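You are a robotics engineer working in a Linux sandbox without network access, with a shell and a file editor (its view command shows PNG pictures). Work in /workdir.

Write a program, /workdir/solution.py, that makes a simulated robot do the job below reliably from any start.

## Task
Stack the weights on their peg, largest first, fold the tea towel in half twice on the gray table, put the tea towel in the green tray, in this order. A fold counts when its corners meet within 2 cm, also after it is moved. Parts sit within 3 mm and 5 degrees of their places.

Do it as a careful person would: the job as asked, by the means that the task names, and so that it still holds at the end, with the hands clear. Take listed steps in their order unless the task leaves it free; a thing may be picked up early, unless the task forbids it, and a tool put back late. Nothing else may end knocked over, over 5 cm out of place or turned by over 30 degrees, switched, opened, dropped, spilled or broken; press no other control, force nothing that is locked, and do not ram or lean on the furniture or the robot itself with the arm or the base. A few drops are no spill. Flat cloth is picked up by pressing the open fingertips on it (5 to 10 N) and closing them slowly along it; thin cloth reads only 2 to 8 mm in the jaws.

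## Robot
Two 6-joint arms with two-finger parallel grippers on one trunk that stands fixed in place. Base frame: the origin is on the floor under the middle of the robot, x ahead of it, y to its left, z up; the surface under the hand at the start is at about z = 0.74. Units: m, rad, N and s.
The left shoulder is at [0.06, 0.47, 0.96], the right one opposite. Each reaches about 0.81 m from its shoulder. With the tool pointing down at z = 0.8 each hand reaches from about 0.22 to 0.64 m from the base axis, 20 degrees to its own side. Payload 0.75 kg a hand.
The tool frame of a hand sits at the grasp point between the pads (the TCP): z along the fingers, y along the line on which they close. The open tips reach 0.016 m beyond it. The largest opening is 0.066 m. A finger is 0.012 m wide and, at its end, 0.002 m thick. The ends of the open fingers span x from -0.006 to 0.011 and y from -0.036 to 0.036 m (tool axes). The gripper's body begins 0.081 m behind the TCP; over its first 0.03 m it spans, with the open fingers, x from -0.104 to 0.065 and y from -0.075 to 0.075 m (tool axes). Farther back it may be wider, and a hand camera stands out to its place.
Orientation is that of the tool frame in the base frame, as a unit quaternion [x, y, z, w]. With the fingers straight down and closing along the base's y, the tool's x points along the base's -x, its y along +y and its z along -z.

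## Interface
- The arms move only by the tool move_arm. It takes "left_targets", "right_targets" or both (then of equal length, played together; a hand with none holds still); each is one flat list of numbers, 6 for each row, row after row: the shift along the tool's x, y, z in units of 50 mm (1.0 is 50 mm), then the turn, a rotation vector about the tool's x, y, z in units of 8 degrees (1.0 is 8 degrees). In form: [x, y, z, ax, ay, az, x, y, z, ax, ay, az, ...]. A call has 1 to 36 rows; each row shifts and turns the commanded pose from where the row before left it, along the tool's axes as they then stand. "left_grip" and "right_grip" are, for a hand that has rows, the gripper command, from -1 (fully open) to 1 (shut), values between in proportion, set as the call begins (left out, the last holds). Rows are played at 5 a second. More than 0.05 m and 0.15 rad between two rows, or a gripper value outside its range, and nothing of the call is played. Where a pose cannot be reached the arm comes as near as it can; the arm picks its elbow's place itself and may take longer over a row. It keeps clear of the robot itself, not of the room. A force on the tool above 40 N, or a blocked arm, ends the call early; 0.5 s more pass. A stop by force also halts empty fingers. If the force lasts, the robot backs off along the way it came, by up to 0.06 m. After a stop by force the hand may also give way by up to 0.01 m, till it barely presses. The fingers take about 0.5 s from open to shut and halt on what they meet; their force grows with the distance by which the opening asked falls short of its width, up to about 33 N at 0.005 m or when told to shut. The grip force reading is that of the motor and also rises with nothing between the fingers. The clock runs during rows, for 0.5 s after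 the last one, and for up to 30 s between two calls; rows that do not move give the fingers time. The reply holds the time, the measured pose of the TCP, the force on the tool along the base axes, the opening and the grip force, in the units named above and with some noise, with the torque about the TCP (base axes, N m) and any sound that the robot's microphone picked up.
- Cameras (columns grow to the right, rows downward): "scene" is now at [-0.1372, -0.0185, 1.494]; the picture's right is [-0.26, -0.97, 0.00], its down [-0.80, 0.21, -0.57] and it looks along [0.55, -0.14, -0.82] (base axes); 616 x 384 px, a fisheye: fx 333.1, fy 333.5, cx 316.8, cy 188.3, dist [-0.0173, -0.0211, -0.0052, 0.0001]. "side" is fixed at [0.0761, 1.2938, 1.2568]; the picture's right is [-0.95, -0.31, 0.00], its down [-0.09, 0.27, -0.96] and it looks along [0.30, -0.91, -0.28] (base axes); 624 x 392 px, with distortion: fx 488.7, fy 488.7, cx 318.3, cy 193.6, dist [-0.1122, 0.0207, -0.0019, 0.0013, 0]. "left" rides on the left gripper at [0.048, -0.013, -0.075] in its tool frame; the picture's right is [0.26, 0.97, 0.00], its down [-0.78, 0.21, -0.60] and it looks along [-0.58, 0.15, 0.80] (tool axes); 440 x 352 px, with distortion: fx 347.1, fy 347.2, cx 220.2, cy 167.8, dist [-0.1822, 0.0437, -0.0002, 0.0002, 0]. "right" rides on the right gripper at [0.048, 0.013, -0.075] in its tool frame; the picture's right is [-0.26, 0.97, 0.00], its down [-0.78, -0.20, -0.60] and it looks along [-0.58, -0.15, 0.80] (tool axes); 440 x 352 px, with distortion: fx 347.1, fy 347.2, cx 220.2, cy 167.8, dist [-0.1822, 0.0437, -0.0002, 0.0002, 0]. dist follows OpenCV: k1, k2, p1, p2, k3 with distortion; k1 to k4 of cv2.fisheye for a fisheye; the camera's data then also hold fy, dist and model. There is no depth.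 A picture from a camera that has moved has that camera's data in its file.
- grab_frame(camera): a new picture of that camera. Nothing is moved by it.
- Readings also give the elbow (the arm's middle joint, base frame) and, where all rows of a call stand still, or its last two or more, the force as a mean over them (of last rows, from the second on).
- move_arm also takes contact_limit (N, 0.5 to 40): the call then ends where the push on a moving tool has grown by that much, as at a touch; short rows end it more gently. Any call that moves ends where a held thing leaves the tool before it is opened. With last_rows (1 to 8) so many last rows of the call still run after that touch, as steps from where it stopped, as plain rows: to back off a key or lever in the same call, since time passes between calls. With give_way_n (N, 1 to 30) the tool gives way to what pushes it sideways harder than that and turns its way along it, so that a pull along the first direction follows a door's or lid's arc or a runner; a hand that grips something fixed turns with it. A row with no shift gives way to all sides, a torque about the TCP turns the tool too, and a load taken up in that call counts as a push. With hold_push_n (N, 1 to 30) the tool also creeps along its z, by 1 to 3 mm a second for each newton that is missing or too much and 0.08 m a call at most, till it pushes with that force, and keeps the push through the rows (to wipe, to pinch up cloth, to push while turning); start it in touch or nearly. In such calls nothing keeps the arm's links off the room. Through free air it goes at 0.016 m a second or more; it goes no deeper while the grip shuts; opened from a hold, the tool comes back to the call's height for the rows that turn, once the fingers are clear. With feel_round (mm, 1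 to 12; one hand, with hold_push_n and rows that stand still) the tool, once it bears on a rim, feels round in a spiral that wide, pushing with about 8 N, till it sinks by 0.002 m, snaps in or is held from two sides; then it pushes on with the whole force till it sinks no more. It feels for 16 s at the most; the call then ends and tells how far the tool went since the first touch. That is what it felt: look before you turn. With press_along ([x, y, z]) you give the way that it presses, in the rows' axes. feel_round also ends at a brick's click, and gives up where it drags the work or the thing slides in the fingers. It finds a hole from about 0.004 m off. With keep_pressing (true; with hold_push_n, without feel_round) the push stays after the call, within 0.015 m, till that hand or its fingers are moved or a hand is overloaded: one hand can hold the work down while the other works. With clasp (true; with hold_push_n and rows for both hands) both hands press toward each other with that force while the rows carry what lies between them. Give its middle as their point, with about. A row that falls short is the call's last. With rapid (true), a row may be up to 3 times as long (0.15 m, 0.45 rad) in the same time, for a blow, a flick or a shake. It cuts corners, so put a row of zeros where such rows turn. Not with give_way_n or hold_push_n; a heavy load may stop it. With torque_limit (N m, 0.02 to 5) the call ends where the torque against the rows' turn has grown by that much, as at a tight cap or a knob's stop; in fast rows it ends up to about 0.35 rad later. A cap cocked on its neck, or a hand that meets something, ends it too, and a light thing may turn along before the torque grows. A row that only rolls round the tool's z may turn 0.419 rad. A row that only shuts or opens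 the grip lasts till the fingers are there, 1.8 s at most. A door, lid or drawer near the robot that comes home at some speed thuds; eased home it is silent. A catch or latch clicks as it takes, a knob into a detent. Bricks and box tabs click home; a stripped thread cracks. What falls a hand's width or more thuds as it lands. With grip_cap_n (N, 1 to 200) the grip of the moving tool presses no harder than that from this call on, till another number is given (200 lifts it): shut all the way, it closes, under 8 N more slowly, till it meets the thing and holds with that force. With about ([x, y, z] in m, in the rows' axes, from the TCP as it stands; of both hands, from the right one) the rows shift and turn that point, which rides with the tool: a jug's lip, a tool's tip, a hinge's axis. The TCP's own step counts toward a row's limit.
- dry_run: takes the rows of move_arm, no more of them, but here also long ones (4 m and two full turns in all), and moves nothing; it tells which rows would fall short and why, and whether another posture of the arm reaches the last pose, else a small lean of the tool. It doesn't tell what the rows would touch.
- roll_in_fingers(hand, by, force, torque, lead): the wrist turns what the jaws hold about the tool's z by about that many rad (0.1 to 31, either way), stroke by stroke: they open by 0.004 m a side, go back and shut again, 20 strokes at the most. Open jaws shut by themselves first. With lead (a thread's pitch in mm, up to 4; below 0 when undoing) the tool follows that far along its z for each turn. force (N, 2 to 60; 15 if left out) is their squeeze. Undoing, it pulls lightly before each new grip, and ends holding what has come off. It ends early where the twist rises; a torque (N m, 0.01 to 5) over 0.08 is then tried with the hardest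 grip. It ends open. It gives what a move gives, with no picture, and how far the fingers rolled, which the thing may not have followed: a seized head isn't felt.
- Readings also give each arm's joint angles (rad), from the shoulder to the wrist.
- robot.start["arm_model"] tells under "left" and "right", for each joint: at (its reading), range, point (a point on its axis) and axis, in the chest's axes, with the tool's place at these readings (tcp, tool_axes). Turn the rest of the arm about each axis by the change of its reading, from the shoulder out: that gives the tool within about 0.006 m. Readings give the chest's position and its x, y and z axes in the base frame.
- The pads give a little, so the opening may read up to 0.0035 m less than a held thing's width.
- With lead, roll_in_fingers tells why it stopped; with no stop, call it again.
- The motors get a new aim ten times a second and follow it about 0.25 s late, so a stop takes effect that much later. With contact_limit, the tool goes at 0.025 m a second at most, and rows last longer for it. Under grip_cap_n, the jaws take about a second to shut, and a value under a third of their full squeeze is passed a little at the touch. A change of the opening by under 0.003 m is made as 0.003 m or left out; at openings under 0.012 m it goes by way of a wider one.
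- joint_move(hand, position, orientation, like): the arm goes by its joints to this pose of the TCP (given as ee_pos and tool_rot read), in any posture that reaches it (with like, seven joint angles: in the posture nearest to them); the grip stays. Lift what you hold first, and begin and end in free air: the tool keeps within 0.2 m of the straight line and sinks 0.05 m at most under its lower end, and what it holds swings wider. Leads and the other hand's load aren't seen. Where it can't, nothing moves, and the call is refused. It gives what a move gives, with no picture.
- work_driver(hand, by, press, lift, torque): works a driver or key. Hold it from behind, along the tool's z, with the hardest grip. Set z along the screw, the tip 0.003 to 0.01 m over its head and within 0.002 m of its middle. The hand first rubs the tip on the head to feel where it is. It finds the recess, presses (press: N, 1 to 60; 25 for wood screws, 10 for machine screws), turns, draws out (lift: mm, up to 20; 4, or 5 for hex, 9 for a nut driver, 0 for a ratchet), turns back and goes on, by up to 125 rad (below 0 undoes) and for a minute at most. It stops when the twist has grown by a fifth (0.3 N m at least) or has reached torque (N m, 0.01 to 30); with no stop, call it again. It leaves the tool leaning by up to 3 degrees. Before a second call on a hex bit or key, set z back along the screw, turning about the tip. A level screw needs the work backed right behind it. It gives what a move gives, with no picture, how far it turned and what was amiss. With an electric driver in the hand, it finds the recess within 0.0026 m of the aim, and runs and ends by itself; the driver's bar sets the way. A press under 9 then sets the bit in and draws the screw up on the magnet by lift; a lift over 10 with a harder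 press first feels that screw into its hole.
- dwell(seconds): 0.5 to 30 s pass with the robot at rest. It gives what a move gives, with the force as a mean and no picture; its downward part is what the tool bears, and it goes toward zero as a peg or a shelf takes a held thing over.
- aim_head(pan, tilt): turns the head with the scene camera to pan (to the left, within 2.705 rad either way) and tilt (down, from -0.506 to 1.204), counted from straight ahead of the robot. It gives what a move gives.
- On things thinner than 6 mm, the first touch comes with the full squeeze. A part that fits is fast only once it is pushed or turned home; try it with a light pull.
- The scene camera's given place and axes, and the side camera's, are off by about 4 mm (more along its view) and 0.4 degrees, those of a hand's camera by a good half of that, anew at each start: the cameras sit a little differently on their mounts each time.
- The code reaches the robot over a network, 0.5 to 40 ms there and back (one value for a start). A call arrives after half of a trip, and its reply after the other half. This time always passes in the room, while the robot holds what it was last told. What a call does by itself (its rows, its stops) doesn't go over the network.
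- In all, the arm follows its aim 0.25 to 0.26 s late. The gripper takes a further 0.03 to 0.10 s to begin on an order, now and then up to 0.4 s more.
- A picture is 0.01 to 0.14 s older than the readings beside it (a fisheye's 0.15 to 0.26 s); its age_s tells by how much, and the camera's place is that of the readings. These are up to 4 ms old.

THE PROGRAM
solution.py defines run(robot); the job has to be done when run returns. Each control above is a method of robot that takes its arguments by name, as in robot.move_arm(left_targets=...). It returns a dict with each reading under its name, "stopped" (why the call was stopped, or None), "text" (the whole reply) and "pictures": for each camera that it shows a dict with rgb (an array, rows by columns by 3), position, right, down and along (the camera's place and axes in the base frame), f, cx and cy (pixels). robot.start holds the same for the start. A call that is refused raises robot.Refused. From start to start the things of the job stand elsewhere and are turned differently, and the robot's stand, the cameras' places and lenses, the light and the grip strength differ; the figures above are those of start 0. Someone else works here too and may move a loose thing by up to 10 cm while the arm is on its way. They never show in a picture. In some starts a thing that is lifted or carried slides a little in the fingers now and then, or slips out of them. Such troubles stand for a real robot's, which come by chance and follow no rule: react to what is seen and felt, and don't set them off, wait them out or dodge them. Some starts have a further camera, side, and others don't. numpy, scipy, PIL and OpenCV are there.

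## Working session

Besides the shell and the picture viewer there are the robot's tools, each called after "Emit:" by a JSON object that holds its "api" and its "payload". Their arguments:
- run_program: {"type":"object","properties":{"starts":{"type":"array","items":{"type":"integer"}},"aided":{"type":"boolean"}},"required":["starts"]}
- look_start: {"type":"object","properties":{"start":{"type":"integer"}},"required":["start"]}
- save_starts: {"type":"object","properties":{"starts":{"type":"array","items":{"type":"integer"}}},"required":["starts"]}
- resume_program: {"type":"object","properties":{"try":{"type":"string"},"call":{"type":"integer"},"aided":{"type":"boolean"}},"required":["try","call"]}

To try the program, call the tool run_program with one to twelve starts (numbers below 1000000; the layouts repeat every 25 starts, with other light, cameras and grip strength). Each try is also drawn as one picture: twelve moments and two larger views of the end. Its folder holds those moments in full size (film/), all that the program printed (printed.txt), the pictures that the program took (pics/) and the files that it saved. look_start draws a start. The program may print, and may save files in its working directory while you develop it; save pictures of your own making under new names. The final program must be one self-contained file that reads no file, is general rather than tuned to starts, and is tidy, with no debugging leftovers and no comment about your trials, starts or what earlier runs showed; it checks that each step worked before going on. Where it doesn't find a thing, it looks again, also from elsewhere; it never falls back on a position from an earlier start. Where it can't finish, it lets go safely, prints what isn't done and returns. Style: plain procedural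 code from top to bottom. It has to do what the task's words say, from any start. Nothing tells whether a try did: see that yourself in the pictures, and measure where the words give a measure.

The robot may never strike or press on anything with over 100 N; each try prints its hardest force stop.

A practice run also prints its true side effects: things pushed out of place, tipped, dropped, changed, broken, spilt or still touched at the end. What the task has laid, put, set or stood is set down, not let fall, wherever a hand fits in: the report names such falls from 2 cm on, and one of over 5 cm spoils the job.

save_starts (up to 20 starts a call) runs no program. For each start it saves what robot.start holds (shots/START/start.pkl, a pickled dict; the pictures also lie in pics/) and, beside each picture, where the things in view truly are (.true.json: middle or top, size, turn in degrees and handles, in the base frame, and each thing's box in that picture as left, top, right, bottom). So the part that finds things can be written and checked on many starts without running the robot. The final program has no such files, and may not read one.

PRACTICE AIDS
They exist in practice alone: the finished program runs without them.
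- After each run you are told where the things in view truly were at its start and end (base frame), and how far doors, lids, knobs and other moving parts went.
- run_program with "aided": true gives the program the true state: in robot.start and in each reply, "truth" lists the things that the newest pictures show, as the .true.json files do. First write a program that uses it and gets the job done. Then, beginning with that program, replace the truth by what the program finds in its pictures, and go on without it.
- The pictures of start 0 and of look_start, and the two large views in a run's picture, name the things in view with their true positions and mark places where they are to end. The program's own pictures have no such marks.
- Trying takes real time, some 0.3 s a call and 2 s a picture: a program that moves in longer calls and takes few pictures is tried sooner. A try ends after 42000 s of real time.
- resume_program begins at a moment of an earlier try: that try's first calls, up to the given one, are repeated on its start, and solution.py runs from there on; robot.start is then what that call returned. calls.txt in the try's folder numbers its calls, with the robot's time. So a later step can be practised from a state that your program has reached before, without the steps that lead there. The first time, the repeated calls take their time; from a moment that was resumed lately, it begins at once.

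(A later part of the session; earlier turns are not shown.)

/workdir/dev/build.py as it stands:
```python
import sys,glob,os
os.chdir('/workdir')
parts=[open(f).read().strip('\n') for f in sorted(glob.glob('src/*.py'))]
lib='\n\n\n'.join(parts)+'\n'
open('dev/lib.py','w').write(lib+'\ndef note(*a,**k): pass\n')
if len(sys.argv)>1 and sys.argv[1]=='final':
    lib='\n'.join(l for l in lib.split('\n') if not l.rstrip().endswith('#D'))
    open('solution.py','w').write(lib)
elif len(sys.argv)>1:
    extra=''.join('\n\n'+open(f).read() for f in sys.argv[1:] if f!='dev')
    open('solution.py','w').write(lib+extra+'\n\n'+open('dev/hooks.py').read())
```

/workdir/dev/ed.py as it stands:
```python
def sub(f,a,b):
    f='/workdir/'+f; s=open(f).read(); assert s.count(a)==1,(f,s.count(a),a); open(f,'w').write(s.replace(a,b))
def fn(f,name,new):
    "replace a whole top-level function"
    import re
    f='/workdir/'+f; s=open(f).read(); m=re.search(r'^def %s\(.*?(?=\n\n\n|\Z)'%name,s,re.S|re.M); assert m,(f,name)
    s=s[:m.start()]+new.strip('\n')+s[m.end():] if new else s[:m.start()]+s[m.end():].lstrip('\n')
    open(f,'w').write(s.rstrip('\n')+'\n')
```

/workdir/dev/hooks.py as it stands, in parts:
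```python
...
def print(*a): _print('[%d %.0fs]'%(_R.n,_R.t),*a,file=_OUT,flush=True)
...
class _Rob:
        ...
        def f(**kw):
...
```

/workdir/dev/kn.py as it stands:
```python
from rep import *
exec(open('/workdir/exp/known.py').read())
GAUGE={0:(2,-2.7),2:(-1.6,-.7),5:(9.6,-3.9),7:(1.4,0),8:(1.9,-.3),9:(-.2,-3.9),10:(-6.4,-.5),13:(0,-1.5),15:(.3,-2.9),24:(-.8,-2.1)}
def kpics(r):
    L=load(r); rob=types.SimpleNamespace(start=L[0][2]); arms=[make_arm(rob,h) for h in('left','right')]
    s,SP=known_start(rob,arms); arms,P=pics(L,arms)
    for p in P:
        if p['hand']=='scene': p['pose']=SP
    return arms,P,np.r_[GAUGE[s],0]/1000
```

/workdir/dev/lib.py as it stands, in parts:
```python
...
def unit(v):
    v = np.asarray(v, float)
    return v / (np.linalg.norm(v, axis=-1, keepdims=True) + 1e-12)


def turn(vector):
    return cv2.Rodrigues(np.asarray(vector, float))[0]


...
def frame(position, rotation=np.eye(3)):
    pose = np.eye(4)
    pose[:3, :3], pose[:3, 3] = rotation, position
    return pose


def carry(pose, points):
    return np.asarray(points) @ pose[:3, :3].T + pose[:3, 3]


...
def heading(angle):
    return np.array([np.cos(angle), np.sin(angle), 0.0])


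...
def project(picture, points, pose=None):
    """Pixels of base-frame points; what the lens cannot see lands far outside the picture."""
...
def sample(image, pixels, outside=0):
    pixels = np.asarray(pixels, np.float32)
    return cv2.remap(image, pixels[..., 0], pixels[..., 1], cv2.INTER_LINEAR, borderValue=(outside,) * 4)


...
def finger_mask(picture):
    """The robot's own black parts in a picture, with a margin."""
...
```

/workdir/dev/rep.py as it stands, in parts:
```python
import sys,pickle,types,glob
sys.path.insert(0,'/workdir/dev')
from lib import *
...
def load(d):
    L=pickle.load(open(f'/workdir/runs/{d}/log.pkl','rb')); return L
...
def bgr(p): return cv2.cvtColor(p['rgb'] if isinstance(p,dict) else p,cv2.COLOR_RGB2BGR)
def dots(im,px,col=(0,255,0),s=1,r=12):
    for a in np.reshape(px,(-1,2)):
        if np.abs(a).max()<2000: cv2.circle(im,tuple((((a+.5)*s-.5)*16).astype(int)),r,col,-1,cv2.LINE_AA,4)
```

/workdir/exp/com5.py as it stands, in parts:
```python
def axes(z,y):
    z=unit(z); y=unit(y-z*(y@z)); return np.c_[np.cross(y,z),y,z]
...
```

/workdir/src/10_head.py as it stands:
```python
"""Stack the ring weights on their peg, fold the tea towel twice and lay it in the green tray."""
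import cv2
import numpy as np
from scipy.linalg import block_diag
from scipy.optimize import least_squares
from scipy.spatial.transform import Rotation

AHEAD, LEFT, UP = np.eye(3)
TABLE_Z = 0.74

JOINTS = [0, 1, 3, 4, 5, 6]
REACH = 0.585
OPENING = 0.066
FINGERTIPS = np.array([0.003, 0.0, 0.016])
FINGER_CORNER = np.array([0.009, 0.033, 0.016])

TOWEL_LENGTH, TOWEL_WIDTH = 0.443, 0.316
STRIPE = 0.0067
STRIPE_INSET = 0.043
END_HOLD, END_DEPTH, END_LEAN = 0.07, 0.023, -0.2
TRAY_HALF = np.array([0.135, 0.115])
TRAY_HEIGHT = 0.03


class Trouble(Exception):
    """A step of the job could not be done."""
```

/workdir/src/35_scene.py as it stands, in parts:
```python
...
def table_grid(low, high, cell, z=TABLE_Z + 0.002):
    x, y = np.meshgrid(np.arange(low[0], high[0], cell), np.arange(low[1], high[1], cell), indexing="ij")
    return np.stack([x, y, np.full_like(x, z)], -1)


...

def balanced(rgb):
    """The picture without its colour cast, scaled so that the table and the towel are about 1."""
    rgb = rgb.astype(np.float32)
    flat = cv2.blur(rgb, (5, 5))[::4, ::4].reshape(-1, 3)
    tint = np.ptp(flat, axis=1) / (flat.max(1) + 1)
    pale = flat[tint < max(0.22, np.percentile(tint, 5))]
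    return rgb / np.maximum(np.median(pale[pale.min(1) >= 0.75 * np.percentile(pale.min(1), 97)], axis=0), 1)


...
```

```bash
cd /workdir
cat > /tmp/e.py <<'EOF'
import sys; sys.path.insert(0,'/workdir/dev')
from ed import *
sub('src/10_head.py','''TOWEL_LENGTH, TOWEL_WIDTH =''','''WEIGHTS = ["blue", "orange", "purple", "yellow", "red"]
RADIUS = dict(blue=0.029, orange=0.0255, purple=0.022, yellow=0.0185, red=0.015, stand=0.04)
HUE = dict(blue=(222, 15), orange=(24, 8), purple=(264, 17), yellow=(52, 9), red=(2, 12), stand=(26, 8), board=(34, 14))
THICKNESS, BORE = 0.014, 0.0055
BASE_HEIGHT, PEG_TOP, PEG_RADIUS = 0.01, 0.092, 0.0045
BOARD_HALF = np.array([0.15, 0.095])
BOARD_HEIGHT = 0.009

TOWEL_LENGTH, TOWEL_WIDTH =''')
fn('src/35_scene.py','balanced','''
def white_of(rgb):
    """The colour that the table and the towel have in a picture."""
    flat = cv2.blur(rgb.astype(np.float32), (5, 5))[::4, ::4].reshape(-1, 3)
    tint = np.ptp(flat, axis=1) / (flat.max(1) + 1)
    pale = flat[tint <= max(0.22, np.percentile(tint, 5))]
    return np.maximum(np.median(pale[pale.min(1) >= 0.75 * np.percentile(pale.min(1), 97)], axis=0), 1)


def balanced(rgb):
    return rgb.astype(np.float32) / white_of(rgb)
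''')
EOF
python3 /tmp/e.py
cat > src/45_solids.py <<'EOF'
# ---------------------------------------------------------------- seeing the weights and their stand

def circles(*profile, count=48):
    """Points on circles round the z axis, given as (radius, height)."""
    ways = np.array([heading(angle) for angle in np.linspace(0, 2 * np.pi, count, endpoint=False)])
    return np.vstack([radius * ways + height * UP for radius, height in profile])


def body_of(kind):
    """The rims of a weight about its middle, or of the stand's base about its foot."""
    low, high = (0.0, BASE_HEIGHT) if kind == "stand" else (-THICKNESS / 2, THICKNESS / 2)
    return circles((RADIUS[kind] - 0.0004, low + 0.0004), (RADIUS[kind] - 0.0004, high - 0.0004))


def peg_above(height):
    return circles((PEG_RADIUS, height), (PEG_RADIUS, PEG_TOP - 0.004), (0.0025, PEG_TOP))


def add_colours(picture, white):
    rgb = cv2.GaussianBlur(picture["rgb"].astype(np.float32) / np.float32(white), (0, 0), 0.7)
    picture["lab"] = cv2.cvtColor(np.clip(0.7 * rgb, 0, 1), cv2.COLOR_RGB2Lab) * np.float32([0.7, 1, 1])
    picture["hue"] = cv2.cvtColor(rgb, cv2.COLOR_RGB2HSV)[..., 0]
    picture["free"] = (~finger_mask(picture)).astype(np.float32)
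    picture["vivid"] = np.clip(np.ptp(rgb, axis=2) / (rgb.max(2) + 0.2) / 0.08 - 1, 0, 1) * picture["free"]
    return picture


def likeness(picture, kind):
    hue, spread = HUE[kind]
    return np.exp(-(((picture["hue"] - hue + 180) % 360 - 180) / spread) ** 2) * picture["vivid"]


def spot(picture, kind, level, low=(0.15, -0.3), high=(0.85, 0.65)):
    """Likely places, the best first, of a disc of this kind's colour and size with its middle at about this level."""
    like, radius = likeness(picture, kind), RADIUS[kind]
    grid = table_grid(low, high, 0.002, level)
    share = cv2.blur(sample(like, project(picture, grid)), (int(radius / 0.0013),) * 2)
    places = grid[share > max(0.25, np.percentile(share, 80))][:, None]
    if not len(places):
        return []
    ways = circles((1.0, 0.0), count=20)
    rim = places + 0.005 * np.sign(((places - picture["pose"][:3, 3]) * ways).sum(2))[..., None] * UP
    inner, outer = (project(picture, rim + (radius + step) * ways) for step in (-0.004, 0.005))
    contrast = np.linalg.norm(sample(picture["lab"], inner) - sample(picture["lab"], outer), axis=2)
    scores = (sample(like, inner) * np.tanh(contrast / 16) * sample(picture["free"], outer)).mean(1)
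    found = []
    while scores.max() > 0.2 and len(found) < 2:
        found.append(places[scores.argmax(), 0])
        picture.setdefault('scores', []).append(round(float(scores.max()), 2))  #D
        scores[np.linalg.norm(places[:, 0] - found[-1], axis=1) < 1.5 * radius] = 0
    return found


def outline(picture, part, pose):
    """Evenly spaced points of a convex part that lie on its outline in the picture, and the outline's normals."""
    pixels = project(picture, carry(pose, part)).astype(np.float32)
    hull = cv2.convexHull(pixels, returnPoints=False).ravel()
    hull = np.r_[hull, hull[0]]
    run = np.r_[0, np.cumsum(np.linalg.norm(np.diff(pixels[hull], axis=0), axis=1))]
    marks = np.linspace(0, run[-1], int(np.clip(run[-1] / 3, 12, 150)), endpoint=False)
    points = np.stack([np.interp(marks, run, column) for column in part[hull].T], 1)
    along = unit(np.gradient(project(picture, carry(pose, points)), axis=0))
    return points, along[:, ::-1] * [1, -1]


def edges_near(picture, pixels, normals, window):
    """How far along each normal the nearest clear edge lies, and whether there is one."""
    steps = np.arange(-window - 1, window + 1.1, 0.5)
    lines, aside = pixels[:, None] + steps[:, None] * normals[:, None], (normals[:, ::-1] * [1, -1])[:, None]
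    shades = sum(sample(picture["lab"], lines + k * aside) for k in (-1, 0, 1)) / 3
    slope = np.linalg.norm(shades[:, 2:] - shades[:, :-2], axis=2)
    before, here, after, steps = slope[:, :-2], slope[:, 1:-1], slope[:, 2:], steps[2:-2]
    free = sample(picture["free"], lines) > 0.99
    peaks = (here > before) & (here >= after) & free[:, :-4] & free[:, 4:]
    merit = peaks * np.sqrt(here) * np.exp(-0.5 * (steps / window) ** 2)
    best = np.arange(len(pixels)), merit.argmax(1)
    bend = np.minimum(before[best] - 2 * here[best] + after[best], -1e-6)
    return steps[best[1]] + 0.25 * (before[best] - after[best]) / bend, peaks[best] & (here[best] > 1.0)


def fit_solid(pictures, parts, pose, slack, windows=(10, 7, 5, 3, 2, 2)):
    """Fit a round thing's outlines to the pictures' edges. `slack` is the doubt in its place and in its tilt about two axes.

    Returns its pose and, for each part, the share of its visible outline that lies on an edge."""
    start, change = pose, np.zeros(5)

    def posed(change):
        return start @ frame(change[:3], turn([*change[3:], 0.0]))

    for window in windows:
        rows, offsets, shares = [], [], np.zeros((len(parts), 2))
        for picture in pictures:
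            for part, share in zip(parts, shares):
                points, normals = outline(picture, part, pose)
                pixels = project(picture, carry(pose, points))
                offset, found = edges_near(picture, pixels, normals, window)
                moved = [project(picture, carry(posed(change + step), points)) for step in 1e-5 * np.eye(5)]
                rows.append(((moved - pixels) * normals).sum(2).T[found] / 1e-5)
                offsets.append(offset[found])
                share += (np.abs(offset[found]) < 1.2).sum(), max(sample(picture["free"], pixels[None]).sum(), 0.4 * len(pixels))
        rows, offsets, step = np.vstack(rows), np.concatenate(offsets), np.zeros(5)
        for scale in (window, window / 2, window / 3, window / 4):
            weights = 0.3 / (scale ** 2 + (offsets - rows @ step) ** 2)
            step = np.linalg.solve(rows.T * weights @ rows + np.diag(1 / np.square(slack)),
                                   rows.T * weights @ offsets - change / np.square(slack))
        change = change + step
        pose = posed(change)
    return pose, shares[:, 0] / shares[:, 1]


def fit_disc(pictures, kind, place):
    """Pose of a weight or of the stand that was spotted at a place in the last picture, or None."""
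    parts, fits = [body_of(kind)], []
    place = place - parts[0].mean(0)
    for tilt in np.vstack([np.zeros(3), circles((0.006 / RADIUS[kind], 0.0), count=4)]):
        fits.append(fit_solid(pictures, parts, frame(place, turn(tilt)), [0.01, 0.01, 0.005, 0.2, 0.2]))
    pose, shares = max(fits, key=lambda fit: fit[1][0])
    if kind == "stand":
        pose, shares = fit_solid(pictures, parts + [peg_above(BASE_HEIGHT)], pose, [0.005] * 3 + [0.1] * 2, (10, 7, 5, 3, 2, 2))
    pictures[-1]['shares'] = shares  #D
    return pose if shares.min() > 0.45 else None
EOF
python3 dev/build.py; cd dev; cat > t_fit.py <<'EOF'
from kn import *
import time
ims=[];E=[]
def draw(p,parts,pose,c,S=2,h=55):
    px=project(p,c).round().astype(int); im=cv2.resize(bgr(p),None,fx=S,fy=S,interpolation=cv2.INTER_CUBIC)
    im=np.clip(im*(170/np.percentile(im,90)),0,255).astype(np.uint8)
    if pose is not None:
        for part in parts: dots(im,project(p,carry(pose,outline(p,part,pose)[0]))[::2],s=S,r=10)
    im=cv2.copyMakeBorder(im,*[400]*4,0); x,y=np.clip(px,0,440)*S+400
    return im[y-h*S:y+h*S,x-h*S:x+h*S]
if __name__=='__main__':
  for s in (0,2,5,7,8,9,10,13,15,24):
    arms,P,G=kpics(f'007_start{s}')
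    w=np.median([white_of(p['rgb']) for p in P[:23] if p['hand']=='left'],0)
    add_colours(P[0],white_of(P[0]['rgb']))
    names=[k for k in P[22]['T'] if 'pattern' in k or 'stand' in k]
    for i,k in enumerate(names):
        V=[add_colours(p,w) for p in P[23+2*i:25+2*i]]; kind='stand' if 'stand' in k else k.split()[0]; t=V[1]['T'][k]; c=np.array(t['centre'])+G
        P[0]['scores']=[]; sc=spot(P[0],kind,.754); e0=(sc[0]-P[0]['T'].get(k,t)['centre']-G)[:2]*1000 if sc else None
        t0=time.time(); f=spot(V[1],kind,.754)
        pose=fit_disc(V,kind,f[0]) if f else None
        if pose is None: print(s,kind,'FAIL',V[1].get('scores'),V[1].get('shares'))
        else:
            e=(carry(pose,[0,0,.046*(kind=='stand')])-c)*1000; tl=np.degrees(np.arccos(pose[2,2])); E.append([*e,tl-t['tilt']])
            print(s,kind[:3],'sc',None if e0 is None else e0.round(),P[0]['scores'],V[1]['scores'],V[1]['shares'].round(2),e.round(1),'%.1f/%d'%(tl,t['tilt']))
  print(np.mean(E,0),np.std(E,0),time.time()-t0)
EOF
python3 t_fit.py
```

```text
0 sta sc [4. 6.] [0.72, 0.34] [0.77] [0.94 0.94] [0.7 1.4 1.3] 0.5/0
0 blu sc [ 6. 11.] [0.95] [0.98] [0.89] [ 1.8  2.2 -0.5] 3.4/0
0 ora sc [4. 6.] [0.84, 0.53] [0.73, 0.54] [0.94] [1.5 1.9 0.2] 3.4/0
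0 pur sc [3. 6.] [0.7] [0.99] [0.75] [ 2.6  3.4 -0.6] 24.6/20
0 yel sc [11. 14.] [0.72, 0.21] [0.96] [0.94] [ 2.1  2.1 -0.1] 2.7/0
0 red sc [-1.  5.] [0.91, 0.26] [0.98] [0.84] [2.1 1.7 0.2] 16.2/0
2 sta sc [-8. -0.] [0.48, 0.32] [0.76] [0.75 0.85] [ 1.1  3.2 -0.7] 10.0/11
2 blu sc [-0. -0.] [0.91] [0.98] [0.87] [0.5 1.4 0.3] 7.2/12
2 ora sc [ 3. -0.] [0.83, 0.45] [0.89] [0.98] [ 2.   1.9 -1.7] 2.2/0
2 pur sc [13.  7.] [0.41] [0.99] [0.92] [ 2.   1.2 -3.4] 2.6/0
2 yel sc [8. 6.] [0.73] [0.95] [0.95] [ 1.1  2.9 -2.3] 1.7/0
2 red sc [8. 3.] [0.44] [0.97] [1.] [ 1.7  2.1 -2.2] 1.9/0
5 sta sc [ 2. -0.] [0.7, 0.33] [0.69, 0.24] [0.81 0.93] [1.  1.7 1.5] 0.3/0
5 blu sc [-3.  2.] [0.93] [0.98] [0.85] [ 1.4  2.6 -0.6] 16.4/12
5 ora sc [ 0. -0.] [0.92, 0.43] [0.95, 0.51] [0.97] [ 1.   2.5 -0. ] 18.6/16
5 pur sc [12.  7.] [0.38] [0.97] [0.92] [ 1.   2.1 -0.2] 2.5/0
5 yel sc [6. 5.] [0.6] [0.91] [0.94] [1.1 1.7 0.3] 3.9/0
5 red sc [-2. -2.] [0.92, 0.21] [0.97] [1.] [0.8 3.  1.1] 30.1/24
7 sta sc [-3.  5.] [0.51, 0.34] [0.76] [0.95 0.75] [-2.4  2.1 -0. ] 10.2/11
7 blu sc [4. 5.] [0.81] [0.98] [0.9] [-0.6  1.  -0.7] 1.6/0
7 ora sc [1. 2.] [0.79, 0.48] [0.87, 0.59] [0.99] [-0.   0.3 -0.2] 2.1/0
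7 pur sc [11. 12.] [0.37] [0.96] [0.93] [-0.   0.6 -0.4] 2.1/0
7 yel sc [4. 3.] [0.93, 0.27] [0.98] [0.98] [ 0.6  0.8 -1.1] 17.2/14
7 red sc [ 5. 10.] [0.73, 0.25] [0.98] [0.95] [-1.6  2.1 -1.1] 3.6/0
8 sta sc [7. 4.] [0.76, 0.29] [0.81] [0.93 0.96] [1.3 0.1 2.8] 7.8/8
8 blu sc [7. 5.] [0.85] [0.99] [0.87] [ 1.7  0.9 -0.2] 18.9/16
8 ora sc [ 8. -1.] [0.89, 0.47] [0.97, 0.52] [0.96] [1.7 1.7 1.3] 13.9/11
8 pur sc [5. 1.] [0.72] [0.98] [0.85] [ 3.2  2.6 -0.2] 20.8/16
8 yel sc [13.  4.] [0.7] [0.95] [0.93] [1.2 0.6 2.4] 5.4/0
8 red sc [13.  2.] [0.47] [0.98] [0.97] [ 1.7 -0.3  1. ] 6.5/0
9 sta sc [-5.  2.] [0.64, 0.28] [0.65, 0.25] [0.69 0.83] [-1.8  2.8 -0.1] 0.3/0
9 blu sc [2. 6.] [0.77] [0.96] [0.87] [-1.8  2.4 -2.9] 0.9/0
9 ora sc [-4.  7.] [0.77, 0.45] [0.95] [0.99] [-3.6  5.4 -2.7] 17.7/15
9 pur sc [8. 8.] [0.41] [0.97] [0.92] [-1.9 -0.1 -2.4] 0.6/0
9 yel sc [-5.  8.] [0.54, 0.23] [0.92] [1.] [-3.4  4.6 -2.2] 23.5/20
9 red sc [1. 2.] [0.78] [0.9] [0.94] [-2.1  1.3 -2.6] 1.5/0
10 sta sc [-5. 11.] [0.62, 0.33] [0.78] [0.94 0.88] [-0.7  3.2  0.3] 9.7/10
10 blu sc [5. 9.] [0.88] [0.96] [0.91] [ 0.9  2.8 -1.7] 1.0/0
10 ora sc [2. 3.] [0.91, 0.48] [0.96, 0.54] [0.98] [ 0.1  1.2 -1.9] 18.2/16
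10 pur sc [-2.  5.] [0.62] [0.99] [0.92] [ 1.5  0.3 -1.3] 23.3/19
10 yel sc [3. 8.] [0.68, 0.22] [0.93] [1.] [-0.3  3.6 -1.5] 20.4/17
10 red sc [2. 7.] [0.58] [0.68] [0.95] [ 0.2  4.1 -1.5] 31.6/29
13 sta sc [2. 5.] [0.67, 0.3] [0.63, 0.29] [0.65 0.64] [-0.7  3.4  5.9] 2.1/0
13 blu sc [8. 6.] [0.77] [0.95] [0.88] [1.7 0.7 3.1] 1.3/0
13 ora sc [5. 5.] [0.92, 0.44] [0.88, 0.39] [0.98] [1.4 2.  1.2] 18.9/16
13 pur sc [ 7. 10.] [0.8] [0.94] [0.9] [2.4 0.8 1.9] 1.9/0
13 yel sc [6. 8.] [0.75] [0.92] [0.92] [2.  1.3 1.9] 1.8/0
13 red sc [5. 3.] [0.58] [0.97] [1.] [1.3 1.5 1.9] 34.4/30
15 sta sc [ 6. 11.] [0.64, 0.35] [0.77] [0.96 0.98] [-0.1  0.9  1.4] 9.3/9
15 blu sc [6. 8.] [0.88] [0.98] [0.89] [1.1 1.5 0.6] 2.2/0
15 ora sc [5. 5.] [0.8, 0.41] [0.81, 0.53] [0.94] [ 1.4  1.3 -0.3] 2.6/0
15 pur sc [4. 2.] [0.47] [0.97] [0.91] [ 1.6  1.4 -0.3] 3.1/0
15 yel sc [11. 11.] [0.58, 0.21] [0.97, 0.21] [0.98] [1.  1.2 0.3] 3.8/0
15 red sc [5. 4.] [0.77] [0.92] [0.95] [0.5 1.2 0.4] 3.5/0
24 sta sc [-2.  1.] [0.69, 0.36] [0.72, 0.22] [0.95 0.93] [-0.3  1.9  1.2] 0.3/0
24 blu sc [-0.  4.] [0.87] [0.88] [0.88] [0.5 2.  0.3] 2.7/0
24 ora sc [-0.  1.] [0.84, 0.45] [0.7, 0.34] [0.96] [1.2 1.1 0.4] 3.7/0
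24 pur sc [5. 4.] [0.5] [0.95] [0.91] [0.5 1.1 0.4] 5.1/0
24 yel sc [-1.  3.] [0.77] [0.97] [0.98] [ 1.4  2.1 -1. ] 23.9/27
24 red sc [3. 2.] [0.79, 0.22] [0.93] [0.91] [0.2 0.6 0.3] 12.1/0
[ 0.6086  1.8166 -0.0748  2.6739] [1.419  1.1197 1.6269 2.9325] 0.11844015121459961
```

```bash
cd /workdir/dev; cat > t_fit2.py <<'EOF'
from t_fit import *
rows=[]
for s in (0,7,13,24):
    arms,P,G=kpics(f'007_start{s}')
    w=np.median([white_of(p['rgb']) for p in P[:23] if p['hand']=='left'],0)
    names=[k for k in P[22]['T'] if 'pattern' in k or 'stand' in k]; row=[]
    for i,k in enumerate(names):
        kind='stand' if 'stand' in k else k.split()[0]
        if kind not in('stand','blue','red'): continue
        V=[add_colours(p,w) for p in P[23+2*i:25+2*i]]
        pose=fit_disc(V,kind,spot(V[1],kind,.754)[0])
        parts=[body_of(kind)]+([peg_above(.01)] if kind=='stand' else [circles((BORE,.007))])
        if kind=='stand': row.append(draw(V[0],parts,pose,carry(pose,[0,0,.085]),S=8,h=20))
        elif kind=='blue': row.append(cv2.resize(draw(V[0],parts,pose,pose[:3,3],S=3,h=53),(320,320)))
        else: row+=[draw(v,parts,pose,pose[:3,3],S=5,h=32) for v in V]
    rows.append(np.hstack(row))
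cv2.imwrite('../view/a.png',np.vstack(rows))
EOF
python3 t_fit2.py
```

```text
(no output)
```

View /workdir/view/a.png

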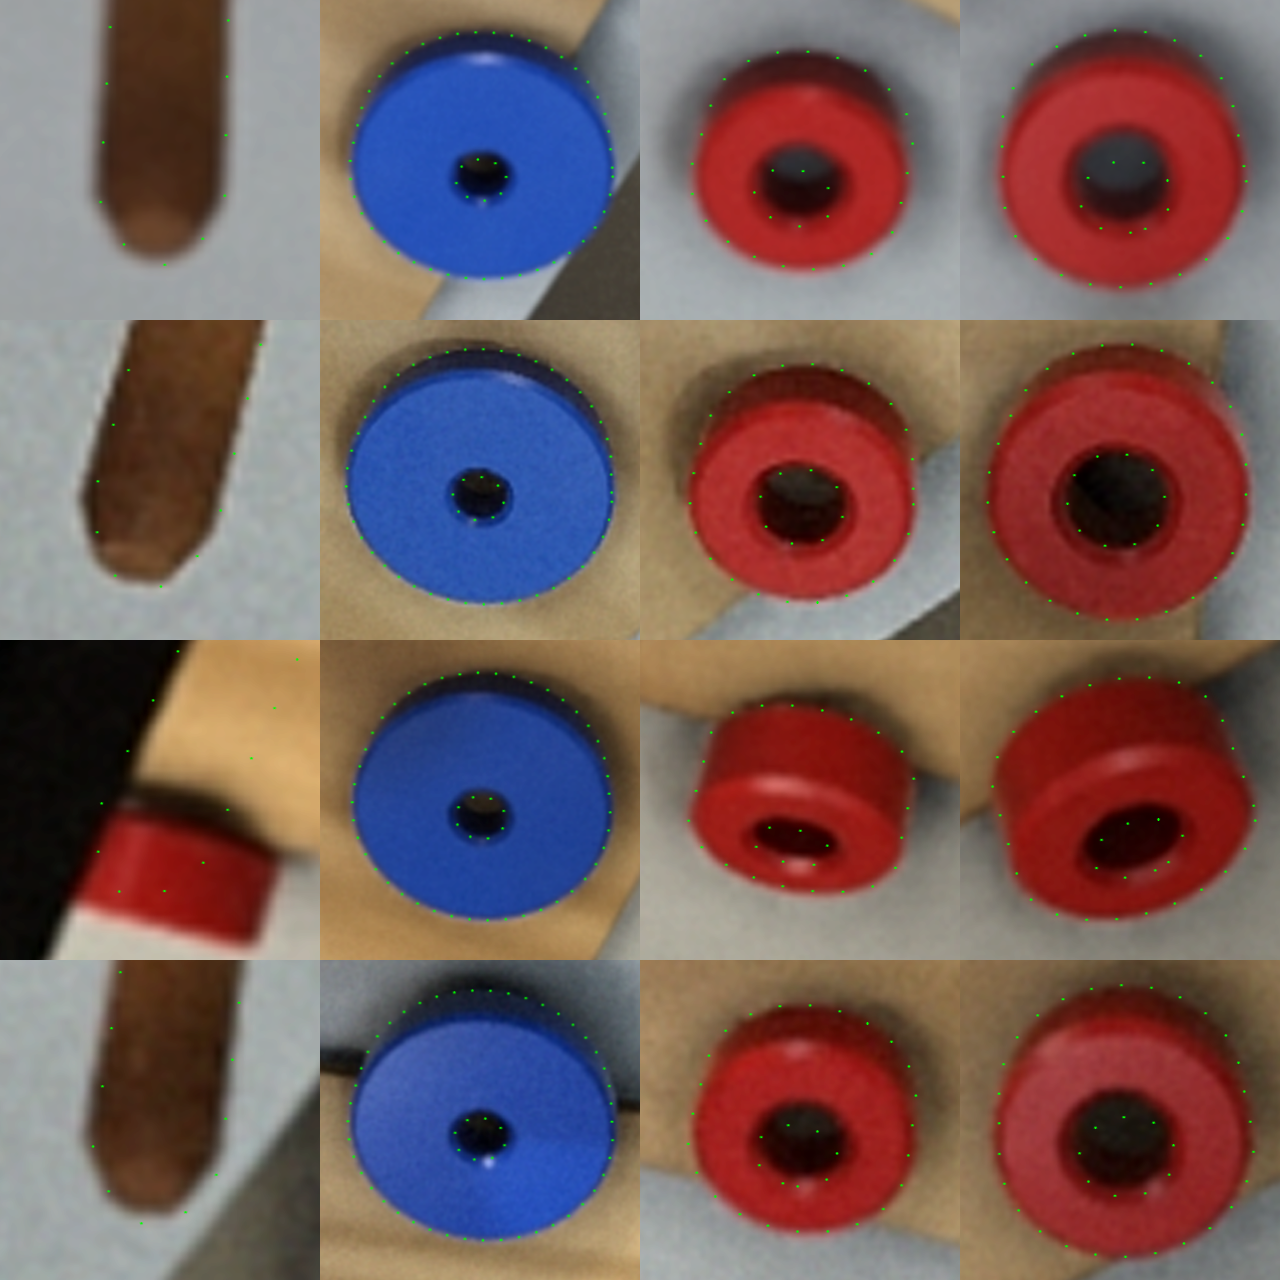

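```bash
cd /workdir; cat > /tmp/e.py <<'EOF'
import sys; sys.path.insert(0,'/workdir/dev')
from ed import *
F='src/45_solids.py'
sub('src/10_head.py','THICKNESS, BORE = 0.014, 0.0055','THICKNESS, BORE = 0.014, 0.0064')
sub('src/10_head.py','0.01, 0.092, 0.0045','0.01, 0.092, 0.005')
fn(F,'body_of','''
def parts_of(kind):
    """The convex parts whose outlines show: of a weight about its middle, of the stand about its foot."""
    rim, top = RADIUS[kind] - 0.0004, THICKNESS / 2 - 0.0004
    if kind == "stand":
        return [circles((rim, 0.0004), (rim, BASE_HEIGHT - 0.0004)), peg_above(BASE_HEIGHT)]
    return [circles((rim, -top), (rim, top)), circles((rim, top)), circles((BORE, top))]
''')
fn(F,'peg_above','''
def peg_above(height):
    return circles((PEG_RADIUS, height), (PEG_RADIUS, PEG_TOP - 0.005), (0.0025, PEG_TOP))
''')
fn(F,'fit_solid','''
def fit_solid(pictures, parts, pose, slack, windows=(10, 7, 5, 3, 2, 2)):
    """Fit a round thing's outlines to the pictures' edges. `slack` is the doubt in its place and in its tilt about two axes.

    All pictures but the last may be off by a pixel or so. Returns the pose and, for each part, the share of its
    visible outline that lies on an edge."""
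    slack = np.r_[slack, np.ones(2 * len(pictures) - 2), 0.01, 0.01]
    start, change = pose, np.zeros(len(slack))

    def posed(change):
        return start @ frame(change[:3], turn([*change[3:5], 0.0]))

    for window in windows:
        rows, offsets, shares = [], [], np.zeros((len(parts), 2))
        for picture, own in zip(pictures, np.eye(len(slack))[5:].reshape(len(pictures), 2, -1)):
            for part, share in zip(parts, shares):
                points, normals = outline(picture, part, pose)
                pixels = project(picture, carry(pose, points))
                offset, found = edges_near(picture, pixels + own @ change, normals, window)
                moved = [project(picture, carry(posed(change[:5] + step), points)) for step in 1e-5 * np.eye(5)]
                rows.append(np.c_[((moved - pixels) * normals).sum(2).T / 1e-5, normals @ own[:, 5:]][found])
                offsets.append(offset[found])
                share += (np.abs(offset[found]) < 1.2).sum(), max(sample(picture["free"], pixels[None]).sum(), 0.4 * len(pixels))
        rows, offsets, step = np.vstack(rows), np.concatenate(offsets), 0 * change
        for scale in (window, window / 2, window / 3, window / 4):
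            weighted = rows.T * 0.1 / (scale ** 2 + (offsets - rows @ step) ** 2)
            step = np.linalg.solve(weighted @ rows + np.diag(1 / slack ** 2), weighted @ offsets - change / slack ** 2)
        change = change + step
        pose = posed(change)
    return pose, shares[:, 0] / shares[:, 1]
''')
fn(F,'fit_disc','''
def fit_disc(pictures, kind, place):
    """Pose of a weight or of the bare stand that was spotted at a place in the last picture, or None."""
    parts = parts_of(kind)
    first = parts[:1] if kind == "stand" else parts
    fits = [fit_solid(pictures, first, frame(place - parts[0].mean(0), turn(tilt)), [0.01, 0.01, 0.005, 0.3, 0.3])
            for tilt in np.vstack([np.zeros(3), circles((0.006 / RADIUS[kind], 0.0), count=4)])]
    pose = max(fits, key=lambda fit: fit[1].sum())[0]
    pose, shares = fit_solid(pictures, parts, pose, [0.005, 0.005, 0.003, 0.2, 0.2], (7, 5, 3, 2, 2))
    pictures[-1]['shares'] = shares  #D
    return pose if min(shares[0], shares.mean()) > 0.5 else None
''')
EOF
python3 /tmp/e.py; python3 dev/build.py; cd dev; cat > t_fit3.py <<'EOF'
from t_fit import *
import os
if not os.path.exists('/tmp/w007.pkl'):
  D=[]
  for s in (0,2,5,7,8,9,10,13,15,24):
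    arms,P,G=kpics(f'007_start{s}')
    w=np.median([white_of(p['rgb']) for p in P[:23] if p['hand']=='left'],0)
    names=[k for k in P[22]['T'] if 'pattern' in k or 'stand' in k]
    for i,k in enumerate(names):
        V=[add_colours(p,w) for p in P[23+2*i:25+2*i]]; kind='stand' if 'stand' in k else k.split()[0]; t=V[1]['T'][k]
        if V[0]['T'][k]['centre']!=t['centre']: print('moved',s,k,V[0]['T'][k]['centre'],t['centre'],V[0]['tool'][:3,3],V[1]['tool'][:3,3]); continue
        D.append((s,kind,V,spot(V[1],kind,.754)[0],np.array(t['centre'])+G,t['tilt']))
  pickle.dump(D,open('/tmp/w007.pkl','wb'))
D=pickle.load(open('/tmp/w007.pkl','rb'))
def ev(sel,n=2):
    E=[];S=[]
    for s,kind,V,f,c,tilt in D:
        if (kind=='stand')!=sel: continue
        pose=fit_disc(V[-n:],kind,f)
        if pose is None: print('fail',s,kind); continue
        E.append([*(carry(pose,[0,0,.046*sel])-c)*1000,np.degrees(np.arccos(pose[2,2]))-tilt]); S.append(V[1]['shares'])
    E=np.array(E); return 'mean',E.mean(0).round(1),'sd',E.std(0).round(1),'max tilt err',np.sort(np.abs(E[:,3]))[-4:].round(1),np.mean(S,0).round(3),np.min(S,0).round(2)
if __name__=='__main__':
    print(*ev(0)); print(*ev(0,1)); print(*ev(1)); print(*ev(1,1))
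    for bh in (.008,.012):
        lib.BASE_HEIGHT=bh; print(bh,*ev(1))
    for b in (.006,.007):
        lib.BORE=b; print(b,*ev(0))
EOF
python3 t_fit3.py
```

```text
moved 13 peg stand [0.38, 0.297, 0.795] [0.421, 0.207, 0.795] [0.2685 0.2942 0.8868] [0.3468 0.3293 0.8793]
mean [ 0.6  1.8 -0.6  1.9] sd [1.5 1.1 1.4 2. ] max tilt err [4.5 4.6 5.3 5.5] [0.881 0.963 0.355] [0.71 0.81 0.  ]
mean [ 0.8  1.6 -0.9  3.8] sd [1.7 1.3 1.7 6.5] max tilt err [23.9 24.3 24.3 25.5] [0.906 0.956 0.354] [0.71 0.68 0.  ]
mean [0.1 2.2 1.2 0.5] sd [1.5 1.3 0.7 1.8] max tilt err [0.6 0.6 1.3 5.4] [0.938 0.82 ] [0.86 0.48]
mean [-0.7  2.3  1.4 -0.1] sd [1.6 1.3 0.5 0.7] max tilt err [0.6 0.6 0.8 1.5] [0.947 0.89 ] [0.92 0.81]
0.008 mean [-1.1  2.3  3.3 -0.2] sd [1.2 1.1 0.7 1.4] max tilt err [1.2 1.3 1.9 2.7] [0.867 0.657] [0.62 0.57]
0.012 mean [ 1.1  2.1 -0.8  1.2] sd [1.7 1.5 0.8 2.1] max tilt err [0.6 0.7 0.7 7.1] [0.931 0.904] [0.81 0.51]
0.006 mean [ 0.6  1.9 -0.6  1.8] sd [1.5 1.1 1.4 1.9] max tilt err [4.4 4.5 4.5 5.2] [0.882 0.976 0.873] [0.71 0.87 0.46]
0.007 mean [ 0.6  1.8 -0.6  2.4] sd [1.5 1.1 1.4 4. ] max tilt err [ 5.9  9.  13.9 19.4] [0.879 0.942 0.214] [0.65 0.62 0.  ]
```

```bash
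cd /workdir; sed -i 's/THICKNESS, BORE = 0.014, 0.0064/THICKNESS, BORE = 0.014, 0.006/; s/= 0.01, 0.092, 0.005/= 0.012, 0.092, 0.005/' src/10_head.py; python3 dev/build.py; cd dev; cat > /tmp/t.py <<'EOF'
import sys; sys.path.insert(0,'/workdir/dev')
from t_fit3 import *
for s,kind,V,f,c,tilt in D:
    if kind!='stand': continue
    parts=parts_of(kind)
    fits=[fit_solid(V,parts[:1],frame(f-parts[0].mean(0),turn(t)),[.01,.01,.005,.3,.3]) for t in np.vstack([np.zeros(3), circles((0.006 / RADIUS[kind], 0.0), count=4)])]
    pose=fit_disc(V,kind,f)
    print(s,tilt,[(np.degrees(p[:2,2]).round().tolist(),float(q.round(2)[0])) for p,q in fits],np.degrees(pose[:2,2]).round(1),V[1]['shares'].round(2))
EOF
python3 /tmp/t.py
```

```text
0 0 [([0.0, 0.0], 0.94), ([0.0, 0.0], 0.94), ([0.0, 0.0], 0.94), ([0.0, 0.0], 0.94), ([0.0, 0.0], 0.94)] [0.4 0.1] [0.94 0.87]
2 11 [([10.0, -1.0], 0.91), ([10.0, -1.0], 0.9), ([10.0, -1.0], 0.9), ([10.0, -0.0], 0.91), ([10.0, -1.0], 0.9)] [10.9 -0.5] [0.93 0.96]
5 0 [([-0.0, -0.0], 0.94), ([-0.0, -0.0], 0.93), ([-0.0, -0.0], 0.93), ([-0.0, -0.0], 0.94), ([-0.0, -0.0], 0.94)] [ 0.4 -0. ] [0.94 0.99]
7 11 [([11.0, 0.0], 0.96), ([11.0, 0.0], 0.95), ([11.0, 0.0], 0.95), ([11.0, 0.0], 0.96), ([11.0, 0.0], 0.96)] [11.3  0.5] [0.95 0.93]
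8 8 [([0.0, -8.0], 0.93), ([0.0, -8.0], 0.94), ([8.0, -12.0], 0.67), ([0.0, -8.0], 0.93), ([0.0, -8.0], 0.93)] [ 0.5 -8.1] [0.94 0.97]
9 0 [([7.0, 1.0], 0.78), ([7.0, 1.0], 0.79), ([7.0, 1.0], 0.8), ([7.0, 1.0], 0.81), ([7.0, 1.0], 0.8)] [6.7 2.2] [0.81 0.51]
10 10 [([8.0, -6.0], 0.96), ([8.0, -6.0], 0.97), ([8.0, -6.0], 0.96), ([8.0, -6.0], 0.96), ([8.0, -6.0], 0.97)] [ 9.  -5.7] [0.97 0.96]
15 9 [([-0.0, -9.0], 0.96), ([-0.0, -9.0], 0.96), ([-0.0, -9.0], 0.96), ([-0.0, -9.0], 0.96), ([-0.0, -9.0], 0.94)] [-0.1 -9.6] [0.96 0.96]
24 0 [([0.0, 0.0], 0.96), ([0.0, 0.0], 0.96), ([0.0, 0.0], 0.96), ([0.0, 0.0], 0.97), ([0.0, 0.0], 0.95)] [0.6 0.1] [0.95 1.  ]
```

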